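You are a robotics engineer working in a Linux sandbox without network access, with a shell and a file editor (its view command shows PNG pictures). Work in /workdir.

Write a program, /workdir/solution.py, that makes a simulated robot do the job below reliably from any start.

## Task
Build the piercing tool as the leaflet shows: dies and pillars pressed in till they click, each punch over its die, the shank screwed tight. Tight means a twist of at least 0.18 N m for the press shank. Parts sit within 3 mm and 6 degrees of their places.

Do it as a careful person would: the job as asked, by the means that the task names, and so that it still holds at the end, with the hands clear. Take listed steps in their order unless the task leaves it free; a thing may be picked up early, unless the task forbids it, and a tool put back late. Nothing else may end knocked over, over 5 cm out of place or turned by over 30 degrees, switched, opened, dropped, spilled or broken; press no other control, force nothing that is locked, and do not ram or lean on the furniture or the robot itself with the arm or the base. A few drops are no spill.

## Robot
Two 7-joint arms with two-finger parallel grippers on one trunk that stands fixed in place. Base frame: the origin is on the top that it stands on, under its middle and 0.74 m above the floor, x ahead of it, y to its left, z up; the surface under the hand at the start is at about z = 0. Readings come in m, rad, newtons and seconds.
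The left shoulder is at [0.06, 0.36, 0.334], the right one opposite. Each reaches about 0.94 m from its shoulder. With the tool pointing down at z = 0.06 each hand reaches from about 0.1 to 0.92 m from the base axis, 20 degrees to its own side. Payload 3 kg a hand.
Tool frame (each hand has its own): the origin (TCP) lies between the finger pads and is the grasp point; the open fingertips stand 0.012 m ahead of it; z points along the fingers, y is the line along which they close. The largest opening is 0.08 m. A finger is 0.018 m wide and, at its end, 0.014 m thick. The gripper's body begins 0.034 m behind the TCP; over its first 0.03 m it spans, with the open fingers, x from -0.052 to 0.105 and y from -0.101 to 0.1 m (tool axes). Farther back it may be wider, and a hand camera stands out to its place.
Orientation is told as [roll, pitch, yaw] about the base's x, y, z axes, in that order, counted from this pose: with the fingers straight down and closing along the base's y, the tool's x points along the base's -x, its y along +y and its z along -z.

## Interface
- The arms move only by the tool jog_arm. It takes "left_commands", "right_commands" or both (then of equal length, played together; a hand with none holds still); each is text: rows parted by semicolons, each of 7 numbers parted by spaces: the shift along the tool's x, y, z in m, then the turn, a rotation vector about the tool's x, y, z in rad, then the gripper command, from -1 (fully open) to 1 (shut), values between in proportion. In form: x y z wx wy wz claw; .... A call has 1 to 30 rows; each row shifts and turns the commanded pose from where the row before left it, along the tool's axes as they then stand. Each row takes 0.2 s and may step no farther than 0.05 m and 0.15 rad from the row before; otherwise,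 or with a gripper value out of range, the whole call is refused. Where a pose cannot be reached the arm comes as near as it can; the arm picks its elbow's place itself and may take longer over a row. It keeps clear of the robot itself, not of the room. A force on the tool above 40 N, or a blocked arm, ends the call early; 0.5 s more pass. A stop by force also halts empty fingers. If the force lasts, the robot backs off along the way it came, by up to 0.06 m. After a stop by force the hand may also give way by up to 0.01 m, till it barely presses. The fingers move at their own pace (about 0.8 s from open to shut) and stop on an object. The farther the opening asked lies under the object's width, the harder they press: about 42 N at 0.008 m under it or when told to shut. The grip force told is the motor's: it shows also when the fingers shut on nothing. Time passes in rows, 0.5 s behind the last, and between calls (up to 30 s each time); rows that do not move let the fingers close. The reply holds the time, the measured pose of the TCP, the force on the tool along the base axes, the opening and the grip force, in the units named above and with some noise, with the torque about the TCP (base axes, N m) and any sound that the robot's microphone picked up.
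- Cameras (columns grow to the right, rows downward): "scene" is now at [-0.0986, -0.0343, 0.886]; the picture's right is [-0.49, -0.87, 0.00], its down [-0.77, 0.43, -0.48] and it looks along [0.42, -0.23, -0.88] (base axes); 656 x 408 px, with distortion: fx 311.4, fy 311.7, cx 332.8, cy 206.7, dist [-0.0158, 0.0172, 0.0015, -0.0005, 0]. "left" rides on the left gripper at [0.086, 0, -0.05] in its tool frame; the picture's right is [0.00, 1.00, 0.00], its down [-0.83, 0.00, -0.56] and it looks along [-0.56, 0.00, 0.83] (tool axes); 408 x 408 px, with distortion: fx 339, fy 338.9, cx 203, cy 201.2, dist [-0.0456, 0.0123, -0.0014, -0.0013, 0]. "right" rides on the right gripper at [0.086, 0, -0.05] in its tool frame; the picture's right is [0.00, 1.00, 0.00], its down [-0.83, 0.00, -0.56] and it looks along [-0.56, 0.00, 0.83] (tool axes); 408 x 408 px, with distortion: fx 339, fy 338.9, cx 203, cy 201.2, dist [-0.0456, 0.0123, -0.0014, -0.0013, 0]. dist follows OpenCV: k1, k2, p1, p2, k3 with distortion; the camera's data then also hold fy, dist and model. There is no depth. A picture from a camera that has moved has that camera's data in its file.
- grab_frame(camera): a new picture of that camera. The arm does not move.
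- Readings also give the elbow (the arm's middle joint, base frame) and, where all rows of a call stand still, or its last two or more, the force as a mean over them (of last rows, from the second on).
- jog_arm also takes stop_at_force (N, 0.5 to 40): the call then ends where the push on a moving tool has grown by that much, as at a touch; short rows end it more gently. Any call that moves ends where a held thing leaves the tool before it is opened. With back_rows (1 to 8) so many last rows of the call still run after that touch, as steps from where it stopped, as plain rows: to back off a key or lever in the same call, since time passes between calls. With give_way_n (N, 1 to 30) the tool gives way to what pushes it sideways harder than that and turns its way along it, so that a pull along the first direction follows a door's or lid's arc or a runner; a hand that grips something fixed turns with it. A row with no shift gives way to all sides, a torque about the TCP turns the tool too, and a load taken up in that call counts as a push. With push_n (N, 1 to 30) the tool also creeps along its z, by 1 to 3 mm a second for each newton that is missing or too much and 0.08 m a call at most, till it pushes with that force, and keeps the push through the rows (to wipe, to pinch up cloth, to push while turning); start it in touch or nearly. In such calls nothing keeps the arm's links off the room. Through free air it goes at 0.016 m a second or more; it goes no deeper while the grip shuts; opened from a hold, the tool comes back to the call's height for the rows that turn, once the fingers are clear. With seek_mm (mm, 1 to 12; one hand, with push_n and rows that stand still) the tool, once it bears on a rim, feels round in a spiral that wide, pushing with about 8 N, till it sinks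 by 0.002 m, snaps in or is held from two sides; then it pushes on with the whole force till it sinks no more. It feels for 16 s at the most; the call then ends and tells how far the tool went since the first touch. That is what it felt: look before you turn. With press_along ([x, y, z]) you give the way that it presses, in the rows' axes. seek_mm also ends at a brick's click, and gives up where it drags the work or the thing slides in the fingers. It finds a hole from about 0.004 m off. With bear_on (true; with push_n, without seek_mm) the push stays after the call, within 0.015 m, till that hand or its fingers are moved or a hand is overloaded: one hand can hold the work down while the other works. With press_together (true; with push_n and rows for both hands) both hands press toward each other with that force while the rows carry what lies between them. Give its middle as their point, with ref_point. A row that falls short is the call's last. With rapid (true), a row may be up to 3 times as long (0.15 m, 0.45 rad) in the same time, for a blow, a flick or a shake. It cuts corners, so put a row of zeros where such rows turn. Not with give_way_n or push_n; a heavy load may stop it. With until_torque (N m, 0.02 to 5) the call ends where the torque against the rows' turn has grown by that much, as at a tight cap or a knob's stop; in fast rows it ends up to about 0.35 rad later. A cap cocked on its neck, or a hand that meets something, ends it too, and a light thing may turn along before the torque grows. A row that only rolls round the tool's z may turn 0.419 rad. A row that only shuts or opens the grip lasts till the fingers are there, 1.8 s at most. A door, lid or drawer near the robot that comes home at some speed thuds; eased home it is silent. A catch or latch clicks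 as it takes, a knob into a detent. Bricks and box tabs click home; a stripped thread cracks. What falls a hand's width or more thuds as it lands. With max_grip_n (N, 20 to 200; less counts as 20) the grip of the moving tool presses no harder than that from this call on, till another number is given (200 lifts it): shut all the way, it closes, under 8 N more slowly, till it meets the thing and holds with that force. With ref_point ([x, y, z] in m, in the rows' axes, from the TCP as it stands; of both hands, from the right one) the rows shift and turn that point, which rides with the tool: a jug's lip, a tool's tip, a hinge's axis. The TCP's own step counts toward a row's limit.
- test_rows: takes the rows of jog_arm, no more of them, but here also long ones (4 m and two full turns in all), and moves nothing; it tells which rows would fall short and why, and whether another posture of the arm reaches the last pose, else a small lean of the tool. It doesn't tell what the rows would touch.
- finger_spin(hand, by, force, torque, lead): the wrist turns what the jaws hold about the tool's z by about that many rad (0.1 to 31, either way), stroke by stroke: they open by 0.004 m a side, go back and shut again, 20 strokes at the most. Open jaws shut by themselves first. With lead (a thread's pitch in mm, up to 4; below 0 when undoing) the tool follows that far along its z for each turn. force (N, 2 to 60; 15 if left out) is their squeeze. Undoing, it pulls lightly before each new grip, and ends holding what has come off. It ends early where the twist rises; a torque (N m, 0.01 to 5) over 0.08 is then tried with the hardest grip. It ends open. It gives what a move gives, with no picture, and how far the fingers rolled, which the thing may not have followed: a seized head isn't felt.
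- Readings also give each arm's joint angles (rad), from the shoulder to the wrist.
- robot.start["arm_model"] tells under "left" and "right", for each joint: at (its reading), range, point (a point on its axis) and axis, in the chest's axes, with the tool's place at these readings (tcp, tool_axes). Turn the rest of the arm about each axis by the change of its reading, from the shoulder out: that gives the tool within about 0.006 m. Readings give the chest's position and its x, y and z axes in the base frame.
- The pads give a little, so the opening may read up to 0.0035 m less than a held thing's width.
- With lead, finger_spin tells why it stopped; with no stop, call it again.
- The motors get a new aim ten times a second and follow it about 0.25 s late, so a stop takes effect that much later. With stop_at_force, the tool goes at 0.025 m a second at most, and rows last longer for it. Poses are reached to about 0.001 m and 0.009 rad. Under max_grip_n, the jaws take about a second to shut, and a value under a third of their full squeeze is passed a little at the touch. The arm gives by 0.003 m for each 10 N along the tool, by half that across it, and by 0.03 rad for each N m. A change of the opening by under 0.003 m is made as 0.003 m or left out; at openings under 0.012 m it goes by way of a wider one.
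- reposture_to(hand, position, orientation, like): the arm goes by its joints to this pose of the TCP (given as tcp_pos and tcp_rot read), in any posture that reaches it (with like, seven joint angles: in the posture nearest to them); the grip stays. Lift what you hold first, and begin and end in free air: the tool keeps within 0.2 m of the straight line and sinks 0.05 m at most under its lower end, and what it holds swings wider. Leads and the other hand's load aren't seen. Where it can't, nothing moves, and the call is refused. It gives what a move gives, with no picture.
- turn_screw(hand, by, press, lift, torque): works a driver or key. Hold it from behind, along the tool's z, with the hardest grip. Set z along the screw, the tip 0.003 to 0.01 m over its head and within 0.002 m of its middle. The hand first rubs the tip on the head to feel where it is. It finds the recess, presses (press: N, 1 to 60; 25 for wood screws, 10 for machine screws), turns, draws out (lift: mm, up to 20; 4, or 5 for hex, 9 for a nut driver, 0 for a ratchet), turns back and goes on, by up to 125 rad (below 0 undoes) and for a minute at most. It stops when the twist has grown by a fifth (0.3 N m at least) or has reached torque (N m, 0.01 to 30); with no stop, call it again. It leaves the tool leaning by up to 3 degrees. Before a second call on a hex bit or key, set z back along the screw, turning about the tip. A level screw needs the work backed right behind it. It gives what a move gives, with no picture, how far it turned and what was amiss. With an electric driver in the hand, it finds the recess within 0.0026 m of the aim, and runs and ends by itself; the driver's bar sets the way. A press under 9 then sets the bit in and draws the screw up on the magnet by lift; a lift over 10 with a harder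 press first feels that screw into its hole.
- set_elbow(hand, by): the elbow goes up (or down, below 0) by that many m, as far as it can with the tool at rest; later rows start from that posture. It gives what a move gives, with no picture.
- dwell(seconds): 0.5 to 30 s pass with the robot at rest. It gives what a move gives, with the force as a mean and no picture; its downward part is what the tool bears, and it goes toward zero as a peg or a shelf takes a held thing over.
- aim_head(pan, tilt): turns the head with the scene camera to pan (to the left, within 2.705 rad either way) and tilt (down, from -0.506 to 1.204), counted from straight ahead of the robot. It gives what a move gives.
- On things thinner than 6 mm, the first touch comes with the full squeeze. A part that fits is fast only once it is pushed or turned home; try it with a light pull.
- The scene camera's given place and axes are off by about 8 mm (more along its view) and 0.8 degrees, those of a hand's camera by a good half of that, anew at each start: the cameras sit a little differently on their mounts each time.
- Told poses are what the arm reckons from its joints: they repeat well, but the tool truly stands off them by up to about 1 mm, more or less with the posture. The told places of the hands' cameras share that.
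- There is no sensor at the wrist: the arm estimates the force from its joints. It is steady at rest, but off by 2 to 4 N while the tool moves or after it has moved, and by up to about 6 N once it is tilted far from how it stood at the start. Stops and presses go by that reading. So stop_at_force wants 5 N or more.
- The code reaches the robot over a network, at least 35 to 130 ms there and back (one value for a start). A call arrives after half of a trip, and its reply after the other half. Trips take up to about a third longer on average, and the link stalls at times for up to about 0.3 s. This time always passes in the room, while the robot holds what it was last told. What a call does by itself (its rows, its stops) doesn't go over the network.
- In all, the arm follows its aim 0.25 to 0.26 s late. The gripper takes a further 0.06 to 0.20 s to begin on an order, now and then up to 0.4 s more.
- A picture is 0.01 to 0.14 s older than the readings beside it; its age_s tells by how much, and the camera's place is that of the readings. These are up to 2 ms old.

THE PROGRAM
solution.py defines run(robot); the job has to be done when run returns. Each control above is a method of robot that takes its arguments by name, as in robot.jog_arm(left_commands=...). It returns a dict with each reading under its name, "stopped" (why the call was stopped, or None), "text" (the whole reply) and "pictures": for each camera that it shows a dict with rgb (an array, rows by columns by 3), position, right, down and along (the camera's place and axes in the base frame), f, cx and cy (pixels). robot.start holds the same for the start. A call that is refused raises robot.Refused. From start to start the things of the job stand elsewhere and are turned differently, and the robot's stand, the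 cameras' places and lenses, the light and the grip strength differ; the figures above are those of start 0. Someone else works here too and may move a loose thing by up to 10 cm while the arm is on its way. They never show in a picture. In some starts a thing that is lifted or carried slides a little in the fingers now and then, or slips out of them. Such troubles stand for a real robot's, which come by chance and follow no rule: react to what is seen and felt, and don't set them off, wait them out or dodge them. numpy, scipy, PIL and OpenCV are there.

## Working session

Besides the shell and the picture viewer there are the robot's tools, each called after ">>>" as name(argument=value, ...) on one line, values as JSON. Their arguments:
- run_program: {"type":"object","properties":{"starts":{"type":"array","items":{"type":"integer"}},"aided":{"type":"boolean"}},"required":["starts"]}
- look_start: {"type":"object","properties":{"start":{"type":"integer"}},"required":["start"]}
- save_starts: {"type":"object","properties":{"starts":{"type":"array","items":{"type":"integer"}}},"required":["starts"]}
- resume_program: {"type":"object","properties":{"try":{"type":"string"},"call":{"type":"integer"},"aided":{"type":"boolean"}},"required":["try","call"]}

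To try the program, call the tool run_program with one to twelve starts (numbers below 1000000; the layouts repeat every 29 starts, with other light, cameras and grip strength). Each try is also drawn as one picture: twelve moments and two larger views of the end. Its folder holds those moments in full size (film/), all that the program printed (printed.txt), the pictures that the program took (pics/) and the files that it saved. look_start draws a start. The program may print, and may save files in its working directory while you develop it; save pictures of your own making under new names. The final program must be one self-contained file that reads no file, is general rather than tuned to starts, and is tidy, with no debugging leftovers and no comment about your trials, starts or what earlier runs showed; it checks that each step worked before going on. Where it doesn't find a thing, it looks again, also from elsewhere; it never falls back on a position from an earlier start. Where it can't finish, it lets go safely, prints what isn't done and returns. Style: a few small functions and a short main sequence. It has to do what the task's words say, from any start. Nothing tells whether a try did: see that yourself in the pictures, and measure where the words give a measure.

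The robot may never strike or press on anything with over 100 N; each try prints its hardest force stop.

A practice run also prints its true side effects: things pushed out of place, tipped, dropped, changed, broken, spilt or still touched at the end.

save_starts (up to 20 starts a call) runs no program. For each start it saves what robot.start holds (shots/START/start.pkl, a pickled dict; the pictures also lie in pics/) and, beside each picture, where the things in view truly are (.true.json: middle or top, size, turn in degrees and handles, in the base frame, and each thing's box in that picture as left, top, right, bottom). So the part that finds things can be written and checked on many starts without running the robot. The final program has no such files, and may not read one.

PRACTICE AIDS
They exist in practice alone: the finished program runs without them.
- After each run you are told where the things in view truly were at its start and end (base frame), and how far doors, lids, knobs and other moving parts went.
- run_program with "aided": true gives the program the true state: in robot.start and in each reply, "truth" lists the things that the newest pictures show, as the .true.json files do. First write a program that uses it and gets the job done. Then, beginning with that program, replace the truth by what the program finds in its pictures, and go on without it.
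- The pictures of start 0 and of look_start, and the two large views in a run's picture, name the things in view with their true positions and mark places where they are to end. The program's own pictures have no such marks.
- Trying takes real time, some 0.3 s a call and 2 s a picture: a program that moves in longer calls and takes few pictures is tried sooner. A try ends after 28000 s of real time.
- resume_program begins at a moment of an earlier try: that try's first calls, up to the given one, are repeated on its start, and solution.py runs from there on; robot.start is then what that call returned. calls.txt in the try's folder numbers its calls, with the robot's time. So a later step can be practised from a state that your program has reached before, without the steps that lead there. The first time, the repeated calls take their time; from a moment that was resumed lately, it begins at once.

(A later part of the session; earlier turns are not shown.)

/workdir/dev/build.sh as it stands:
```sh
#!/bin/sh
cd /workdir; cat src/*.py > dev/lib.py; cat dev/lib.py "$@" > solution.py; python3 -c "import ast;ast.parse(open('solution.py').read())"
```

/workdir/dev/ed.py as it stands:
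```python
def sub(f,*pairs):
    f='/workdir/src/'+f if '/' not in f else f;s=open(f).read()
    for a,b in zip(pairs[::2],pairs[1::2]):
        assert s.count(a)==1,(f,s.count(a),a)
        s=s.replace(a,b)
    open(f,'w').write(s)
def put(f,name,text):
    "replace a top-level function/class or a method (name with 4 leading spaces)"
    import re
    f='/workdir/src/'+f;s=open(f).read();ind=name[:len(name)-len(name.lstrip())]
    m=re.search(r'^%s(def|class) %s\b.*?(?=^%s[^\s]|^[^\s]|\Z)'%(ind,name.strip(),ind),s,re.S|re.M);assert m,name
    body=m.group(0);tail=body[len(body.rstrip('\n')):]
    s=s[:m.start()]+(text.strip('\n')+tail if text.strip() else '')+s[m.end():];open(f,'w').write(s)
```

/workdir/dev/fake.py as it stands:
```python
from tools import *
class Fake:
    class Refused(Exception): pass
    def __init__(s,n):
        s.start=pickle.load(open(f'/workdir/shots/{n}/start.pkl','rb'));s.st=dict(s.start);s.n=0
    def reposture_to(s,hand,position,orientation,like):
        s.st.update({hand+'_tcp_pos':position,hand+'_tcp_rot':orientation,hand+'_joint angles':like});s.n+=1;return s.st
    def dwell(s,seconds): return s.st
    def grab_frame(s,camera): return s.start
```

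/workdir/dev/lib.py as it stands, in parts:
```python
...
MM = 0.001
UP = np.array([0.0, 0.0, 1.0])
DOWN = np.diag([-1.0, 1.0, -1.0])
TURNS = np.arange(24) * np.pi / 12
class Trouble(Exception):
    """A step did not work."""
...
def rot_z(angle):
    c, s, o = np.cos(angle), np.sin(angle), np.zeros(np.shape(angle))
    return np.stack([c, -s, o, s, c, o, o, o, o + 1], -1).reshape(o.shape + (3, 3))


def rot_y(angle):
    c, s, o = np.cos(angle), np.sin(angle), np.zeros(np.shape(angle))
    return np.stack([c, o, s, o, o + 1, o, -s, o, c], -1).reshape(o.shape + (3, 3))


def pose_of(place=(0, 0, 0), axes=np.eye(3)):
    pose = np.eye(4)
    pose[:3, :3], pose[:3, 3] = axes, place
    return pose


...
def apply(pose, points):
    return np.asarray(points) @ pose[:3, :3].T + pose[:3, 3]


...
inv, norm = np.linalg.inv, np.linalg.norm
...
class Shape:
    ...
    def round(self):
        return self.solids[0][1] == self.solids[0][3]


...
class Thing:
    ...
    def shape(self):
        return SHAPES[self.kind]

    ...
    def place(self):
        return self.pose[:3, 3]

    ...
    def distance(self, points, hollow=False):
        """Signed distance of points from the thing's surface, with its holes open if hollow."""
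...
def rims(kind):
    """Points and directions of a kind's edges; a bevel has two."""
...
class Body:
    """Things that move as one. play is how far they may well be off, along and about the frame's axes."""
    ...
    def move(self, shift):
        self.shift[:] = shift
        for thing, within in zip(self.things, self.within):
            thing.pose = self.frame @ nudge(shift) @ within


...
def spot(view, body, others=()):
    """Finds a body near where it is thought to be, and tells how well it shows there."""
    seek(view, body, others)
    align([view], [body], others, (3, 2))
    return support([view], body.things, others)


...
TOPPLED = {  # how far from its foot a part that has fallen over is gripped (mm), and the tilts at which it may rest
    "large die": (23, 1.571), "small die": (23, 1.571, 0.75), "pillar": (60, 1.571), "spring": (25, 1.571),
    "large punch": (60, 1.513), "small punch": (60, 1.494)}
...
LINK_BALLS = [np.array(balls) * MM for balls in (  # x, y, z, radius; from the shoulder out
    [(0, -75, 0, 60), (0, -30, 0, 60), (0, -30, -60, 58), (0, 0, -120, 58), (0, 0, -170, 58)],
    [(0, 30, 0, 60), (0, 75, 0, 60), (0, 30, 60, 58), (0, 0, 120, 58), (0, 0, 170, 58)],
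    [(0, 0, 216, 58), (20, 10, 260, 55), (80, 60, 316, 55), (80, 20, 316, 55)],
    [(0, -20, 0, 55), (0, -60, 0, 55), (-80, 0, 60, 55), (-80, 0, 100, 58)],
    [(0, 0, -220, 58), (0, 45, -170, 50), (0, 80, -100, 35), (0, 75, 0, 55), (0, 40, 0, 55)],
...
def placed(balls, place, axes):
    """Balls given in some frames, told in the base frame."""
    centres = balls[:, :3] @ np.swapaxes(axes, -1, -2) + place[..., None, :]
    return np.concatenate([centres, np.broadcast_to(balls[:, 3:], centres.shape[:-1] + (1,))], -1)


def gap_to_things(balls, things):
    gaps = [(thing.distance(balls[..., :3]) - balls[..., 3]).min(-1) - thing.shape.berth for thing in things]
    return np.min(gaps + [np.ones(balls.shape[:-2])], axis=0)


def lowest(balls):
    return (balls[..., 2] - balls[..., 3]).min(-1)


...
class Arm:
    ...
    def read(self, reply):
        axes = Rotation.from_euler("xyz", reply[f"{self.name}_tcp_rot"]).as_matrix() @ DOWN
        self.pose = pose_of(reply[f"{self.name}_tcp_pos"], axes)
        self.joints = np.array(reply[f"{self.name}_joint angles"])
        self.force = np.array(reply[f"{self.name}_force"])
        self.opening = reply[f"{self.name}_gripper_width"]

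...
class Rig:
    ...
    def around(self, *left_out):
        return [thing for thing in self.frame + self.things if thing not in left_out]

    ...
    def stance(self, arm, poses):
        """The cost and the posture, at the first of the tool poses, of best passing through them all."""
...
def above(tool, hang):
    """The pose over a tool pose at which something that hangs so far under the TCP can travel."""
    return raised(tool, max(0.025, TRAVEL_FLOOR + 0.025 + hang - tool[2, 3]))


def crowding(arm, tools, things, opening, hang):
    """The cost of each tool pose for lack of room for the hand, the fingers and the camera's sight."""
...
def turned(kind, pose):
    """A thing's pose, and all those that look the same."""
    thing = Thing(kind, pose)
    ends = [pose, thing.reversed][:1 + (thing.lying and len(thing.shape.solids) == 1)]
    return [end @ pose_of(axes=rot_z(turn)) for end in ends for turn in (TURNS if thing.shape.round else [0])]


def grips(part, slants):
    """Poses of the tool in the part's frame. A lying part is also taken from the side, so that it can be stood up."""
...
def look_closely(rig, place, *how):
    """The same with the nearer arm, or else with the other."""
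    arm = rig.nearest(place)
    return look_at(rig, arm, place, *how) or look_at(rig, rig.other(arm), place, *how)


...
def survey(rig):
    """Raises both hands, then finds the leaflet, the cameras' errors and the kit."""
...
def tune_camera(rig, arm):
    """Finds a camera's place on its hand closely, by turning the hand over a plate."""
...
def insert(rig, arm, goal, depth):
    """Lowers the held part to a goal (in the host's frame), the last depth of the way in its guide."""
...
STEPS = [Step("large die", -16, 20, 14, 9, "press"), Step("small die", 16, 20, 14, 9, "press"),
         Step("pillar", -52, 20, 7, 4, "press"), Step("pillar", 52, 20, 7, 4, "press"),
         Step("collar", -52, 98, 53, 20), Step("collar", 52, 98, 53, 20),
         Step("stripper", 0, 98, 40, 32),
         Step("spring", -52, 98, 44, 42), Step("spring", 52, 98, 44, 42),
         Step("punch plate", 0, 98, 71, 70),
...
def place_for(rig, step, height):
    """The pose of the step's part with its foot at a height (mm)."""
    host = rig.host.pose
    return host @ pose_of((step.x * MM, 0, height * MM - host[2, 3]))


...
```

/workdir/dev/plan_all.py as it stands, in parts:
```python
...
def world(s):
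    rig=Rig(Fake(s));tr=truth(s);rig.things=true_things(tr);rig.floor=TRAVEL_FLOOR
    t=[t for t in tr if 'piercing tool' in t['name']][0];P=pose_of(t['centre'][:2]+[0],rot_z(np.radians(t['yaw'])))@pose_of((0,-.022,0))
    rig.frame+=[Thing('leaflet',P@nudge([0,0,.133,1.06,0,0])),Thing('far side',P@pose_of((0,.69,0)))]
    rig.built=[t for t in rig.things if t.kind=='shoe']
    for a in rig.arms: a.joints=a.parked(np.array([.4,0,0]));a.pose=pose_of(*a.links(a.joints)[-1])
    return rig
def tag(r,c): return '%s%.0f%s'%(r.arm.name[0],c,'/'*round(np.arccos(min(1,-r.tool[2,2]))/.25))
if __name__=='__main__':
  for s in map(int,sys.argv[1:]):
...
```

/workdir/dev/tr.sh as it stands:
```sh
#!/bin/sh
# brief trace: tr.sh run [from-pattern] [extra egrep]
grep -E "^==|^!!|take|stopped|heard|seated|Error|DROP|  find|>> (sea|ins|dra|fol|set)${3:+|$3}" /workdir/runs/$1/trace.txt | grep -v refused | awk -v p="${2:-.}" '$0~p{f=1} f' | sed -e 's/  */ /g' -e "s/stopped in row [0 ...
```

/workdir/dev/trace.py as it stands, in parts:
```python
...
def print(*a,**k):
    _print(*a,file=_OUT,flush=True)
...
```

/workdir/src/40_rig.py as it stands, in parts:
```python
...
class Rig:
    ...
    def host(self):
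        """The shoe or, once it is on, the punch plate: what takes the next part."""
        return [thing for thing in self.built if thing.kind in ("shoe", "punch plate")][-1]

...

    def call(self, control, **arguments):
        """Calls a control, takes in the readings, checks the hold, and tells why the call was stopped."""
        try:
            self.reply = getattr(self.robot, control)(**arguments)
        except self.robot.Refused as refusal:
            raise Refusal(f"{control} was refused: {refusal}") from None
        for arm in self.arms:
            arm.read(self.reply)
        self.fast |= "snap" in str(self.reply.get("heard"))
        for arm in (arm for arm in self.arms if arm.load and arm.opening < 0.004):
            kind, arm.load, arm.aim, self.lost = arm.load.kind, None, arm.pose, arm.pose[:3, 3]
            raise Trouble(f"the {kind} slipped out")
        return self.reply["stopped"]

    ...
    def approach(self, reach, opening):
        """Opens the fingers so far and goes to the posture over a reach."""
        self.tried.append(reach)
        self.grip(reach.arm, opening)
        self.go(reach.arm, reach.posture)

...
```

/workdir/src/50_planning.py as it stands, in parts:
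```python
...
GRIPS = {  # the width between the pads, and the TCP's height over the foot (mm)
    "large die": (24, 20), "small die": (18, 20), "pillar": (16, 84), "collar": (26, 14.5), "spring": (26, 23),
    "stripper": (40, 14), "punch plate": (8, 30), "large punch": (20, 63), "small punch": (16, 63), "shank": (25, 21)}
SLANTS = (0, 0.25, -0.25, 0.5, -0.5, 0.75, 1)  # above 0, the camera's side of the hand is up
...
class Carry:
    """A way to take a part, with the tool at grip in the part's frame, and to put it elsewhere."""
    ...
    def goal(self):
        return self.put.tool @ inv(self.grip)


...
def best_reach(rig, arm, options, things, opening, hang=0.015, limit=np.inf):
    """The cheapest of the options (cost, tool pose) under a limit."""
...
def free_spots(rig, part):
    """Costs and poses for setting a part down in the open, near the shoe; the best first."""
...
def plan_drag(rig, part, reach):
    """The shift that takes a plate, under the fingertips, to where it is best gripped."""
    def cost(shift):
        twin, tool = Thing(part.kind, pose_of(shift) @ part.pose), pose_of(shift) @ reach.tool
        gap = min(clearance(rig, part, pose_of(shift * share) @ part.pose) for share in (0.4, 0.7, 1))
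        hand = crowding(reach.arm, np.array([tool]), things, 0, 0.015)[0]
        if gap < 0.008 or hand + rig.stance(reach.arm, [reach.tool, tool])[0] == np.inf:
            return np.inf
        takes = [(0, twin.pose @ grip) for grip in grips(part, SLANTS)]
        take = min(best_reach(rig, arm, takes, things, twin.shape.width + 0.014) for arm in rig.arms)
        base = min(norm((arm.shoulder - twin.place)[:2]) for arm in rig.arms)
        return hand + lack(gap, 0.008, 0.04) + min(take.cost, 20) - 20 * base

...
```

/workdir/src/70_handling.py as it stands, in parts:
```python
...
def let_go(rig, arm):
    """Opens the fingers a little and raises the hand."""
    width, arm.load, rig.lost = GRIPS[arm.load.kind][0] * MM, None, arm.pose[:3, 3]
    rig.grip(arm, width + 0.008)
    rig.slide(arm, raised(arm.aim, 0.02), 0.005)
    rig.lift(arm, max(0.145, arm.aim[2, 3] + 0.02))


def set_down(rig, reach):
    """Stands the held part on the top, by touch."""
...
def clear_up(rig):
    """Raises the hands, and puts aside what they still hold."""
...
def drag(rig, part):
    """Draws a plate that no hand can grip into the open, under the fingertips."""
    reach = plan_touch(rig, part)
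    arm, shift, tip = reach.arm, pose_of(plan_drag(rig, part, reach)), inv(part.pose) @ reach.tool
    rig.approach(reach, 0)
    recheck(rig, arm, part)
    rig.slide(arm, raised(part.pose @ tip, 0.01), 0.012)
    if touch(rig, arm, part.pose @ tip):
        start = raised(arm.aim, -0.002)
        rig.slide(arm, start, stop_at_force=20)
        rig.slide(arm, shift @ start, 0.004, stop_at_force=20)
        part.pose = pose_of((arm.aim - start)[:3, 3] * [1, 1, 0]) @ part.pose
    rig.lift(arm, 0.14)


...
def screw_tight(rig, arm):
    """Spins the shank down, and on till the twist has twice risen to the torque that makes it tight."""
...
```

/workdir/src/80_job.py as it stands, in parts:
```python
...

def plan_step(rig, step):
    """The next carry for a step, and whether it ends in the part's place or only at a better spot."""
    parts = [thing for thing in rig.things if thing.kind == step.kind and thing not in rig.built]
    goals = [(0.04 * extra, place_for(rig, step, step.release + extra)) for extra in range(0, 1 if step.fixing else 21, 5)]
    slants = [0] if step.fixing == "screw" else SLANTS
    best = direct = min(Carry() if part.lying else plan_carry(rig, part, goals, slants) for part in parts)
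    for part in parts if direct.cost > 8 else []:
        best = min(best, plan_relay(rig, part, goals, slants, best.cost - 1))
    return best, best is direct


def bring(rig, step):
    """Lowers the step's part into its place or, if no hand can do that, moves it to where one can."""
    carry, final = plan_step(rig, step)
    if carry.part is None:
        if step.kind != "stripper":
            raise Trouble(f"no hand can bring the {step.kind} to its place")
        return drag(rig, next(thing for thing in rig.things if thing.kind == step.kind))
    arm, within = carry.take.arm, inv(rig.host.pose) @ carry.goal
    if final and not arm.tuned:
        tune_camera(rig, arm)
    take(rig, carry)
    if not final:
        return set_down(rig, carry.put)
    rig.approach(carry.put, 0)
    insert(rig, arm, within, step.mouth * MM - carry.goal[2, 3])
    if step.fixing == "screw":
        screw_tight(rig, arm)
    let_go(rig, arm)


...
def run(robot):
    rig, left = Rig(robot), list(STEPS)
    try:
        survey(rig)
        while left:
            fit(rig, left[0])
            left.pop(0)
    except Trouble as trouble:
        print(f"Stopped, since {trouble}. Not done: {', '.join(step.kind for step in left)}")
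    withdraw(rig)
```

View /workdir/tmp/o.png

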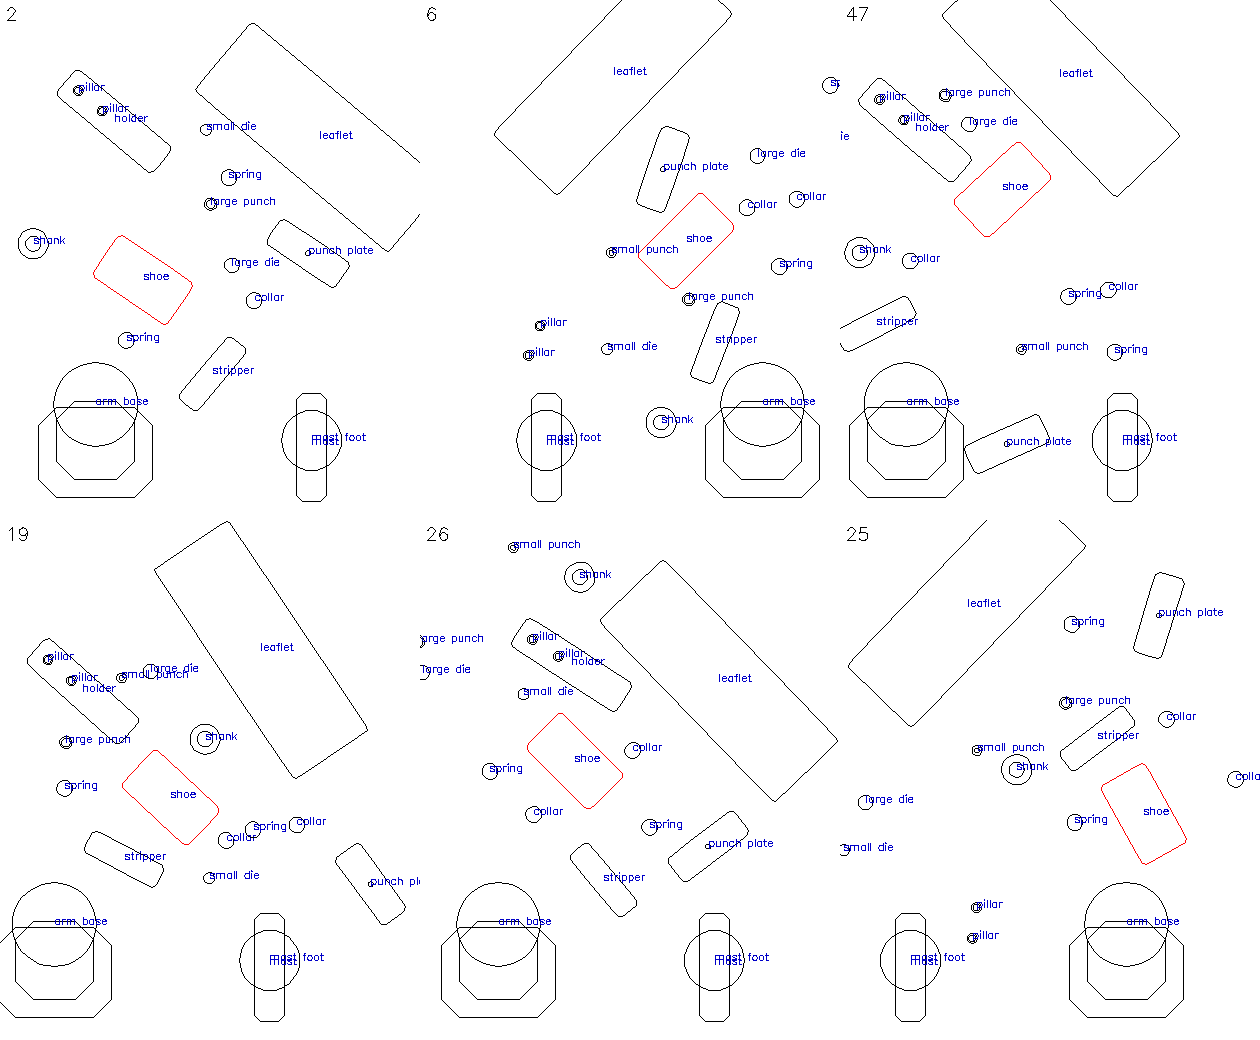

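```bash
cd /workdir/dev && cat > ../tmp/l2.py <<'E'
import sys;sys.path.insert(0,'/workdir/dev')
from plan_all import *
rig=world(2);part=min([t for t in rig.things if t.kind=='spring'],key=lambda t:t.place[0]);print(part.place,rig.built[0].place)
things=[t for t in rig.things if t is not part]
for sl in (-.5,-.75,-.9,.75,.9,1,1.15,1.3):
  for arm in rig.arms:
    g=grips(part,[sl])[0];o=[]
    for k,pose in enumerate(turned(part.kind,part.pose)):
        T=pose@g;c=crowding(arm,np.array([T]),things,.04,.023)[0];s=rig.stance(arm,[above(T,.023),T])[0]
        if s<np.inf: o.append('%d:%.1f+%.1f'%(k*15,c,s))
    print(sl,arm.name,*o)
E
python3 ../tmp/l2.py; cd ..; for s in 6 47; do sh dev/tr.sh 020_start$s "== stripper" "spot" | head -24; done
```

```text
[0.167 0.309 0.   ] [0.268 0.281 0.   ]
-0.5 left
-0.5 right
-0.75 left 180:inf+7.0 195:inf+6.4 210:inf+6.0 225:inf+6.3
-0.75 right 180:inf+4.8 195:inf+4.4 210:inf+4.1 225:inf+4.2 240:inf+4.6
-0.9 left 180:inf+4.8 195:inf+4.2 210:inf+4.0 225:inf+4.1 240:inf+4.7 255:inf+6.4
-0.9 right 180:inf+3.5 195:inf+3.1 210:inf+2.9 225:inf+3.0 240:inf+3.3 255:inf+4.6
0.75 left
0.75 right
0.9 left
0.9 right
1 left
1 right
1.15 left 0:inf+4.1 15:inf+3.8 30:inf+3.7 45:inf+3.8 60:inf+4.1 75:inf+4.5 345:inf+5.6
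1.15 right 0:inf+4.0 15:inf+3.6 30:inf+3.4 45:inf+3.4 60:inf+3.6 345:inf+5.6
1.3 left 0:inf+2.3 15:inf+2.2 30:inf+2.2 45:inf+2.2 60:inf+2.3 75:inf+3.6 345:inf+4.9
1.3 right 0:inf+2.5 15:inf+2.3 30:inf+2.2 45:inf+2.1 60:inf+2.2 345:inf+5.2
== stripper 0 call 307 cpu68
 >> drag #309
 spot v49 stripper 0.39 [ 0.4 0 0 0 0 10.5]
 >> drag #325
 spot v50 stripper 0.34 [ 0.5 0.1 0 0 0 -7.4]
 >> drag #336
!! #336 no hand reaches the top of the stripper
 >> drag #338
!! #338 no hand reaches the top of the stripper
 >> drag #340
!! #340 no hand reaches the top of the stripper
 >> drag #342
!! #342 no hand reaches the top of the stripper
 >> drag #344
!! #344 no hand reaches the top of the stripper
 >> drag #346
!! #346 no hand reaches the top of the stripper
 >> drag #348
!! #348 no hand reaches the top of the stripper
 >> drag #350
!! #350 no hand reaches the top of the stripper
!! #350 the stripper could not be built in
```

```bash
cd /workdir/dev && cat > ../tmp/l2.py <<'E'
import sys;sys.path.insert(0,'/workdir/dev')
from plan_all import *
rig=world(2);part=min([t for t in rig.things if t.kind=='spring'],key=lambda t:t.place[0]);print(part.place,rig.built[0].place,np.degrees(np.arctan2(*rig.built[0].pose[1::-1,0])))
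things=[t for t in rig.things if t is not part]
stack=[t for t in things if t.kind not in('stripper','collar','large die')]+[Thing(s.kind,place_for(rig,s,s.seat)) for s in STEPS[:8]]
def gaps(T,things):
    places, axes = T[None,None, :3, 3] + np.outer([0, 0.015, 0.03], UP), T[None, None, :3, :3]
    h=placed(LINK_BALLS[6],places,axes);return 1e3*min(gap_to_things(h,things).min(),99),1e3*lowest(h).min()
for sl,off,up in product((-.5,-.6,-.7,.9,1,1.1),(0,8),(3,)):
  for arm in rig.arms[1:]:
    g=pose_of(np.array([off*np.sign(sl),0,23+6*abs(sl)+up])*MM,rot_y(sl)@DOWN);o=[]
    for k in range(0,360,5):
        T=part.pose@pose_of(axes=rot_z(np.radians(k)))@g
        base=1e3*gap_to_things(placed(LINK_BALLS[6],T[:3,3],T[:3,:3]),rig.frame)
        if base>4: o.append('%d:b%.0f,%.0f,%.0f'%(k,base,gaps(T,things)[0],gaps(T,stack)[0]))
    print(sl,off,'low%.0f'%gaps(T,things)[1],*(o[:3]+o[3:-5][::3]+o[-5:] if len(o)>8 else o))
E
python3 ../tmp/l2.py
```

```text
[0.167 0.309 0.   ] [0.268 0.281 0.   ] 56.0
-0.5 0 low22
-0.5 8 low22 185:b4,2,-13 190:b5,2,-20 195:b5,2,-20 200:b6,2,-20 215:b7,2,-20 220:b7,2,-20 225:b6,2,-20 230:b6,2,-20 235:b5,2,-20 240:b4,2,-20
-0.6 0 low12 195:b4,-8,-25 200:b5,-8,-20 205:b5,-8,-18 210:b6,-8,-18 215:b6,-8,-18 220:b6,-8,-18 225:b5,-8,-18 230:b5,-8,-18 235:b4,-8,-18
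-0.6 8 low12 170:b7,8,1 175:b9,1,1 180:b10,-5,-5 185:b11,-8,-13 200:b13,-8,-18 215:b14,-8,-18 230:b12,-8,-18 235:b12,-8,-18 240:b11,-8,-20 245:b10,-8,-24 250:b9,-8,-25 255:b8,-8,-22
-0.7 0 low2 175:b8,-7,-7 180:b9,-15,-15 185:b10,-18,-18 190:b10,-18,-23 205:b12,-18,-23 220:b13,-18,-23 235:b11,-18,-23 240:b10,-18,-23 245:b9,-18,-25 250:b8,-18,-27 255:b6,-18,-23
-0.7 8 low2 170:b11,5,-5 175:b15,-3,-3 180:b16,-12,-12 185:b17,-18,-18 200:b20,-18,-23 215:b21,-18,-23 230:b19,-18,-23 240:b17,-18,-27 245:b16,-18,-30 250:b15,-18,-28 255:b14,-18,-20 260:b6,-18,-18
0.9 0 low22
0.9 8 low22
1 0 low16 0:b5,-4,-22 5:b6,-4,-29 10:b6,-4,-34 15:b6,-4,-36 30:b6,-4,-20 45:b6,-4,-20 60:b6,-4,-34 75:b5,-1,-26 80:b5,2,-22 345:b5,-4,-20 350:b5,-4,-17 355:b5,-4,-14
1 8 low16 0:b12,-4,-17 5:b13,-4,-24 10:b13,-4,-28 15:b14,-4,-29 30:b14,-4,-18 45:b14,-4,-25 60:b13,-4,-34 75:b11,-4,-28 85:b10,3,-9 340:b7,-0,-23 345:b10,-4,-25 350:b11,-4,-22 355:b12,-4,-18
1.1 0 low9 0:b15,-11,-20 5:b15,-11,-28 10:b16,-11,-33 15:b16,-11,-35 30:b17,-11,-20 45:b17,-11,-27 60:b15,-11,-38 75:b13,-6,-31 80:b12,-3,-21 85:b5,1,-13 345:b9,-10,-26 350:b13,-11,-23 355:b14,-11,-17
1.1 8 low9 0:b22,-11,-22 5:b22,-11,-23 10:b23,-11,-25 15:b24,-11,-27 30:b25,-11,-22 45:b24,-11,-29 60:b23,-11,-41 75:b20,-9,-33 90:b5,3,-21 340:b9,-5,-29 345:b17,-9,-29 350:b19,-11,-29 355:b21,-11,-24
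```

```bash
cd /workdir/dev && cat > ../tmp/l3.py <<'E'
import sys;sys.path.insert(0,'/workdir/dev')
from plan_all import *
o=[];g=[]
for s in [0,1,2,3,33,*range(5,18),47,*range(19,29)]:
    rig=world(s)
    for t in rig.things:
        r=min(norm(t.place[:2]-[.06,y]) for y in(.36,-.36));pts=apply(t.pose,rims(t.kind)[:,:3])
        e=min(norm(pts[:,:2]-[.06,y],axis=1).min() for y in(.36,-.36))
        if r<.17 or e<.125: o.append((round(r*1e3),round(e*1e3),s,t.kind,(t.place[:2]*1e3).round().tolist()))
        if t.kind not in('pillar','holder'): g.append((round(1e3*min(u.distance(pts).min() for u in rig.things if u is not t and u.kind!='pillar')),s,t.kind))
for x in sorted(o): print(x)
print(sorted(g)[:24])
E
python3 ../tmp/l3.py
```

```text
(119, 106, 2, 'spring', [167.0, 309.0])
(122, 97, 12, 'shank', [146.0, -273.0])
(130, 91, 6, 'stripper', [163.0, -281.0])
(137, 127, 20, 'large punch', [179.0, -292.0])
(143, 122, 47, 'stripper', [194.0, 410.0])
(144, 134, 7, 'large punch', [199.0, -322.0])
(152, 142, 11, 'large punch', [210.0, -333.0])
(152, 142, 12, 'large punch', [66.0, -208.0])
(154, 141, 5, 'spring', [94.0, 210.0])
(155, 147, 7, 'small punch', [188.0, -272.0])
(156, 88, 17, 'stripper', [210.0, -317.0])
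(158, 94, 33, 'stripper', [215.0, 331.0])
(160, 131, 19, 'stripper', [169.0, 243.0])
(162, 149, 23, 'collar', [201.0, 281.0])
(165, 157, 11, 'small punch', [113.0, -204.0])
(168, 155, 21, 'spring', [31.0, 195.0])
(180, 121, 47, 'punch plate', [-6.0, 192.0])
(186, 106, 25, 'shoe', [244.0, -389.0])
[(19, 6, 'shoe'), (20, 1, 'shoe'), (20, 6, 'punch plate'), (21, 24, 'shoe'), (21, 24, 'stripper'), (22, 1, 'collar'), (22, 6, 'large punch'), (22, 11, 'punch plate'), (22, 11, 'shoe'), (22, 19, 'collar'), (22, 21, 'shoe'), (23, 1, 'punch plate'), (23, 6, 'collar'), (23, 19, 'spring'), (23, 21, 'large punch'), (24, 1, 'large die'), (24, 1, 'spring'), (24, 23, 'large die'), (24, 23, 'shoe'), (24, 33, 'punch plate'), (24, 33, 'spring'), (24, 47, 'shoe'), (25, 0, 'large die'), (25, 5, 'large die')]
```

```bash
cd /workdir/dev && python3 - <<'E'
from ed import *
put('50_planning.py','grips','''
def grip_at(aside, height, turn, slant):
    """The tool's pose in a part's frame, with the TCP at a height and set back so far from the part's axis (mm)."""
    return pose_of(axes=rot_z(turn)) @ pose_of((aside * np.sign(slant) * MM, 0, height * MM), rot_y(slant) @ DOWN)


def grips(part, slants=SLANTS):
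    turns = {"stripper": TURNS[::12], "punch plate": TURNS[::2]}.get(part.kind, [0])
    return [grip_at(0, GRIPS[part.kind][1] + 6 * abs(slant), turn, slant) for slant in slants for turn in turns]


def odd_grips(part):
    """From the side, for a lying part; by the pads' corners, for one that stands hard by an arm's base."""
    width, height = GRIPS[part.kind]
    if part.lying:
        return [grip_at(16 - width / 2, TOPPLED[part.kind][0], 0, slant) for slant in (1.07, 1.32, 1.57, -0.7, -0.9)]
    return [grip_at(9, height + 6 * abs(slant), turn, slant) for slant in (-0.5, -0.57, -0.64, -0.71, 1, 1.15)
            for turn in (0, 0.09, 0.18) if part.shape.round]


def plan_take(rig, arm, part, grip, things, limit=np.inf):
    width, hang = np.array(GRIPS[part.kind]) * MM
    options = [(0, pose @ grip) for pose in turned(part.kind, part.pose)]
    return best_reach(rig, arm, options, things, width + 0.014, hang, limit)


def awkwardness(rig, part, things):
    """The cost of the best plain grip on a part among these things."""
    cost = np.inf
    for grip, arm in product(grips(part), rig.arms):
        cost = min(cost, plan_take(rig, arm, part, grip, things, cost).cost)
    return cost
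''')
put('50_planning.py','plan_carry','''
def plan_carry(rig, part, goals, ways, limit=np.inf):
    """The best way, under a limit, to take a part by one of the grips to one of the goals (cost, pose)."""
    (width, hang), best = np.array(GRIPS[part.kind]) * MM, Carry()
    things = [thing for thing in rig.things if thing is not part]
    for grip, arm in product(ways, rig.arms):
        take = plan_take(rig, arm, part, grip, things, limit)
        if take.cost < limit:
            puts = [(extra, pose @ grip) for extra, goal in goals for pose in turned(part.kind, goal)]
            put = best_reach(rig, arm, puts, things, width + 0.008, hang, limit - take.cost)
            if take.cost + put.cost < limit:
                best = Carry(limit := take.cost + put.cost, part, grip, take, put)
    return best
''')
put('50_planning.py','plan_relay','''
def plan_relay(rig, part, goals, slants, limit=np.inf):
    """The best way, under a limit, to take a part to a spot from which it can go on to one of the goals."""
    spots = []
    rig.things.remove(part)
    for cost, pose in free_spots(rig, part)[:40:2]:
        twin = Thing(part.kind, pose)
        if len(spots) < 4 and (onward := plan_carry(rig, twin, goals, grips(twin, slants), limit).cost) < np.inf:
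            spots.append((cost + onward, pose))
    rig.things.append(part)
    best = plan_carry(rig, part, spots, grips(part), limit) if spots and not part.lying else Carry()
    return plan_carry(rig, part, spots, odd_grips(part)) if spots and best.cost == limit == np.inf else best
''')
put('50_planning.py','plan_touch','''
def plan_touch(rig, part, opening=0, offsets=(0,)):
    """The best reach for setting the fingertips on a part's top, at one of these offsets along it."""
    options = [(5.5 * abs(slant) + 40 * abs(x), pose_of(apply(part.pose, (x, 0, part.shape.height)), rot_z(turn) @ rot_y(slant) @ DOWN)
                @ pose_of((0.006 * np.sign(slant), 0, -0.012))) for x, turn, slant in product(offsets, TURNS, SLANTS)]
    things = [thing for thing in rig.things if thing is not part]
    reach = min((best_reach(rig, arm, options, things, opening) for arm in rig.arms),
                key=lambda reach: reach.cost + (2 * norm(reach.arm.pose[:3, 3] - part.place) if reach.arm else 0))
    if reach.arm is None:
        raise Trouble(f"no hand reaches the top of the {part.kind}")
    return reach
''')
sub('50_planning.py','''        takes = [(0, twin.pose @ grip) for grip in grips(part, SLANTS)]
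        take = min(best_reach(rig, arm, takes, things, twin.shape.width + 0.014) for arm in rig.arms)
''','','min(take.cost, 20)','min(awkwardness(rig, twin, things), 20)')
sub('70_handling.py','''    reach = plan_touch(rig, part)
''','''    reach = plan_touch(rig, part, 0, (0, -0.03, 0.03, -0.055, 0.055))
''')
put('80_job.py','plan_step','''
def plan_step(rig, step, parts, early=False):
    """The next carry for one of these parts, and whether it ends in the step's place or only at a better spot."""
    goals = [(0.04 * extra, place_for(rig, step, step.release + extra)) for extra in range(0, 1 if step.fixing else 21, 5)]
    slants = [0] if step.fixing == "screw" else SLANTS
    best = direct = min(Carry() if early or part.lying else plan_carry(rig, part, goals, grips(part, slants))
                        for part in parts)
    for part in parts if direct.cost > 8 else []:
        best = min(best, plan_relay(rig, part, goals, slants, best.cost - 1))
    return best, best is direct
''')
put('80_job.py','bring','''
def bring(rig, step, parts, early=False):
    """Lowers one of the parts into the step's place or, if it is early or no hand can, moves it to where one can."""
    carry, final = plan_step(rig, step, parts, early)
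    if carry.part is None:
        if step.kind != "stripper":
            raise Trouble(f"no hand can bring the {step.kind} to its place")
        return drag(rig, parts[0])
    arm, within = carry.take.arm, inv(rig.host.pose) @ carry.goal
    if final and not arm.tuned:
        tune_camera(rig, arm)
    take(rig, carry)
    if not final:
        return set_down(rig, carry.put)
    rig.approach(carry.put, 0)
    insert(rig, arm, within, step.mouth * MM - carry.goal[2, 3])
    if step.fixing == "screw":
        screw_tight(rig, arm)
    let_go(rig, arm)


def make_room(rig):
    """Moves into the open, while the shoe is still bare, what no hand could grip beside the growing tool."""
    stack = list(rig.built)
    for step in STEPS:
        for part in rig.loose(step.kind):
            if awkwardness(rig, part, stack) == np.inf:
                with suppress(Trouble):
                    clear_up(rig)
                    bring(rig, step, [part], early=True)
        stack.append(Thing(step.kind, place_for(rig, step, step.seat)))
''')
sub('80_job.py','bring(rig, step)\n','bring(rig, step, rig.loose(step.kind))\n','''        survey(rig)
''','''        survey(rig)
        make_room(rig)
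''')
sub('40_rig.py','''    def call(self''','''    def loose(self, kind):
        return [thing for thing in self.things if thing.kind == kind and thing not in self.built]

    def call(self''')
E
cd /workdir; sh dev/build.sh dev/trace.py; cd dev; python3 - <<'E'
s=open('plan_all.py').read()
a=s.index("if __name__")
s=s[:a]+'''def move(rig,step,parts,early=False):
    o=''
    for _ in range(1 if early else 4):
        c,final=plan_step(rig,step,parts,early);part=c.part or parts[0]
        if c.part is None:
            if step.kind!='stripper': o+='XXX';break
            try: r=plan_touch(rig,part,0,(0,-.03,.03,-.055,.055));sh=plan_drag(rig,part,r)
            except Trouble as t: o+=str(t);break
            o+='drag:%s@%.0f%s>'%(tag(r,r.cost),1e3*(inv(part.pose)@r.tool)[0,3],(sh@part.pose[:3,:3]*1e3)[:2].round());part.pose=pose_of(sh)@part.pose
        else:
            o+=tag(c.take,c.cost);part.pose=c.goal
            if final: break
            o+='>'
    return part,o
if __name__=='__main__':
  for s in sys.argv[1:]:
    rig=world(int(s.rstrip('abcd')));t0=time.time();out=[]
    if not s.isdigit():
        for t in rig.things: t.pose[:2,3]+=np.random.default_rng(ord(s[-1])).normal(0,.001,2)
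    stack=list(rig.built)
    for step in STEPS:
        for part in rig.loose(step.kind):
            if awkwardness(rig,part,stack)==np.inf: out.append('['+step.kind+' '+move(rig,step,[part],True)[1]+']')
        stack.append(Thing(step.kind,place_for(rig,step,step.seat)))
    out.append('%.0fs'%(time.time()-t0))
    for step in STEPS:
        parts=rig.loose(step.kind);seat=place_for(rig,step,step.seat)
        if not parts: o='-';part=Thing(step.kind,seat);rig.things.append(part)
        else: part,o=move(rig,step,parts)
        part.pose=seat;rig.built.append(part)
        if step.fixing=='press':
            try: r=plan_touch(rig,part);o+='p'+tag(r,r.cost)
            except Trouble: o+='pXXX'
        out.append(o)
    print(s,*out,'%.0fs'%(time.time()-t0),flush=True)
'''
open('plan_all.py','w').write(s)
E
(python3 plan_all.py 2 2a 2b 2c 12 > ../tmp/pa1.txt 2>&1 & python3 plan_all.py 6 47 19 26 25 > ../tmp/pa2.txt 2>&1; wait); cat ../tmp/pa1.txt ../tmp/pa2.txt
```

```text
2 [spring XXX] [spring XXX] 24s r2pr0 r4/pr0 r3//pr0 l3/pr0 r1 - r6 r1 XXX r2 r1 - l4/>r1 46s
2a [spring XXX] [spring XXX] 24s r2pr0 r4/pr0 r3//pr0 l3/pr0 r1 - r6 r1 XXX r2 r1 - l4/>r1 46s
2b [spring r16///>] 13s r2pr0 r4/pr0 r3//pr0 l3/pr0 r1 - r6 r1 l4// r2 r1 - l4/>r1 33s
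2c [spring r16///>] 15s r2pr0 r4/pr0 r3//pr0 l3/pr0 r1 - r5 r1 l4// r2 r1 - l4/>r1 33s
12 8s r3/pl0 l2pl0 l1pl0 l4//pl0 l1 r3/ r8///>l2 l2 r2 l2/ l6// l1 l12////>l1 34s
6 [stripper drag:l6@55[99. 10.]>] 11s l2/pl0 l2pl0 l1pl0 r3//pl0 l1 r3/ l3/ l1 r2 l1 l1 l1 l4 31s
47 [stripper drag:r8/@-53[-100.   -5.]>] 14s l3/pl1 l2pl1 l1pr0 l1pl0 r1 r1 r5/ r1 r4/ r6 l1 r1 l4/>r1 32s
19 [stripper drag:r4@55[44. 23.]>] 11s r2pr0 r2/pr0 r2/pr0 l2pr0 r2 r3 drag:r1@-0[100.  -3.]>r3 r1 r2 l3 r1 r1 r2 32s
26 [stripper drag:r2@0[21. 45.]>] 13s l3/pr0 r2pr0 r1pr0 r2/pr0 r1 r2 r3 r1 r1 r1 l2 l2 l4 27s
25 6s l3/pl1 l4//pl4/ l2pl0 l10//pl6/ l3// r8/// r14///>r9 l2 l7/ r5/// l2 l4/ l3 53s
```

```bash
cd /workdir/dev && cat > ../tmp/l2.py <<'E'
import sys;sys.path.insert(0,'/workdir/dev')
from plan_all import *
rig=world(2);part=min([t for t in rig.things if t.kind=='spring'],key=lambda t:t.place[0])
things=[t for t in rig.things if t is not part]
def gaps(T,things):
    places, axes = T[None,None, :3, 3] + np.outer([0, 0.015, 0.03], UP), T[None, None, :3, :3]
    h=placed(LINK_BALLS[6],places,axes);return 1e3*min(gap_to_things(h,things).min(),99),1e3*lowest(h).min()
for off,up in product((9,11,13),(0,2,4)):
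  o=[]
  for sl in (-.45,-.5,-.55,-.6,-.65,-.7,.9,.95,1):
    g=grip_at(off,23+6*abs(sl)+up,0,sl);best=(-99,)
    for k in range(0,360,5):
        T=part.pose@pose_of(axes=rot_z(np.radians(k)))@g
        base=1e3*gap_to_things(placed(LINK_BALLS[6],T[:3,3],T[:3,:3]),rig.frame)
        best=max(best,(min(base-8,*np.array(gaps(T,things))-1),k))
    o.append('%.2f:%.0f@%d'%(sl,*best))
  print(off,up,*o)
E
python3 ../tmp/l2.py
```

```text
9 0 -0.45:-3@215 -0.50:-2@230 -0.55:-1@175 -0.60:-0@170 -0.65:2@170 -0.70:-2@170 0.90:-4@35 0.95:-1@85 1.00:-1@85
9 2 -0.45:-3@215 -0.50:0@215 -0.55:-1@175 -0.60:-0@175 -0.65:2@170 -0.70:-0@170 0.90:-4@35 0.95:-1@85 1.00:0@85
9 4 -0.45:-3@215 -0.50:0@215 -0.55:-1@175 -0.60:1@175 -0.65:2@170 -0.70:2@170 0.90:-4@35 0.95:-1@80 1.00:2@85
11 0 -0.45:-1@215 -0.50:-2@180 -0.55:0@175 -0.60:1@170 -0.65:3@170 -0.70:-2@170 0.90:-2@60 0.95:0@85 1.00:-2@85
11 2 -0.45:-1@215 -0.50:0@230 -0.55:0@175 -0.60:1@170 -0.65:4@170 -0.70:-0@170 0.90:-2@35 0.95:0@85 1.00:-0@85
11 4 -0.45:-1@215 -0.50:2@215 -0.55:0@175 -0.60:2@175 -0.65:4@170 -0.70:2@170 0.90:-2@35 0.95:0@85 1.00:1@85
13 0 -0.45:1@215 -0.50:0@180 -0.55:2@175 -0.60:3@170 -0.65:3@170 -0.70:-2@175 0.90:-2@80 0.95:1@340 1.00:-0@90
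13 2 -0.45:1@215 -0.50:0@245 -0.55:2@175 -0.60:3@170 -0.65:5@170 -0.70:-0@170 0.90:-0@55 0.95:1@85 1.00:0@340
13 4 -0.45:1@215 -0.50:2@230 -0.55:2@175 -0.60:3@170 -0.65:6@170 -0.70:2@170 0.90:0@35 0.95:2@85 1.00:2@340
```

```bash
cd /workdir/dev && python3 - <<'E'
from ed import *
sub('50_planning.py','''    return [grip_at(9, height + 6 * abs(slant), turn, slant) for slant in (-0.5, -0.57, -0.64, -0.71, 1, 1.15)
''','''    return [grip_at(11, min(height + 6, part.shape.height / MM + 1), turn, slant) for slant in (-0.5, -0.58, -0.66, 1, 1.15)
''')
E
cd /workdir; sh dev/build.sh dev/trace.py; cd dev
(python3 plan_all.py 2 2a 2b  > ../tmp/pa1.txt 2>&1 & python3 plan_all.py 2c 2d > ../tmp/pa2.txt 2>&1; wait); cat ../tmp/pa1.txt ../tmp/pa2.txt
cat > exp_early.py <<'E'
STEPS_ALL=list(STEPS)
def fit(rig,step):
    clear_up(rig)
    for p in rig.loose('stripper')+rig.loose('spring'):
        for v in look_closely(rig,p.place,.3): spot(v,Body([p]),rig.around())
    raise Trouble('end of experiment')
E
cd ..; sh dev/build.sh dev/trace.py dev/exp_early.py
```

```text
2 [spring XXX] [spring XXX] 27s r2pr0 r4/pr0 r3//pr0 l3/pr0 r1 - r6 r1 r12//>r1 r2 r1 - l4/>r1 49s
2a [spring XXX] [spring XXX] 29s r2pr0 r4/pr0 r3//pr0 l3/pr0 r1 - r6 r1 r12//>r1 r2 r1 - l4/>r1 56s
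2b [spring r14//>] 15s r2pr0 r4/pr0 r3//pr0 l3/pr0 r1 - r6 r1 l4// r2 r1 - l4/>r1 34s
2c [spring r13//>] 17s r2pr0 r4/pr0 r3//pr0 l3/pr0 r1 - r5 r1 l4// r2 r1 - l4/>r1 37s
2d [spring r12//>] 14s r2pr0 r4/pr0 r3//pr0 l3/pr0 r1 - r6 r1 r3// r2 r1 - l4/>r1 34s
```

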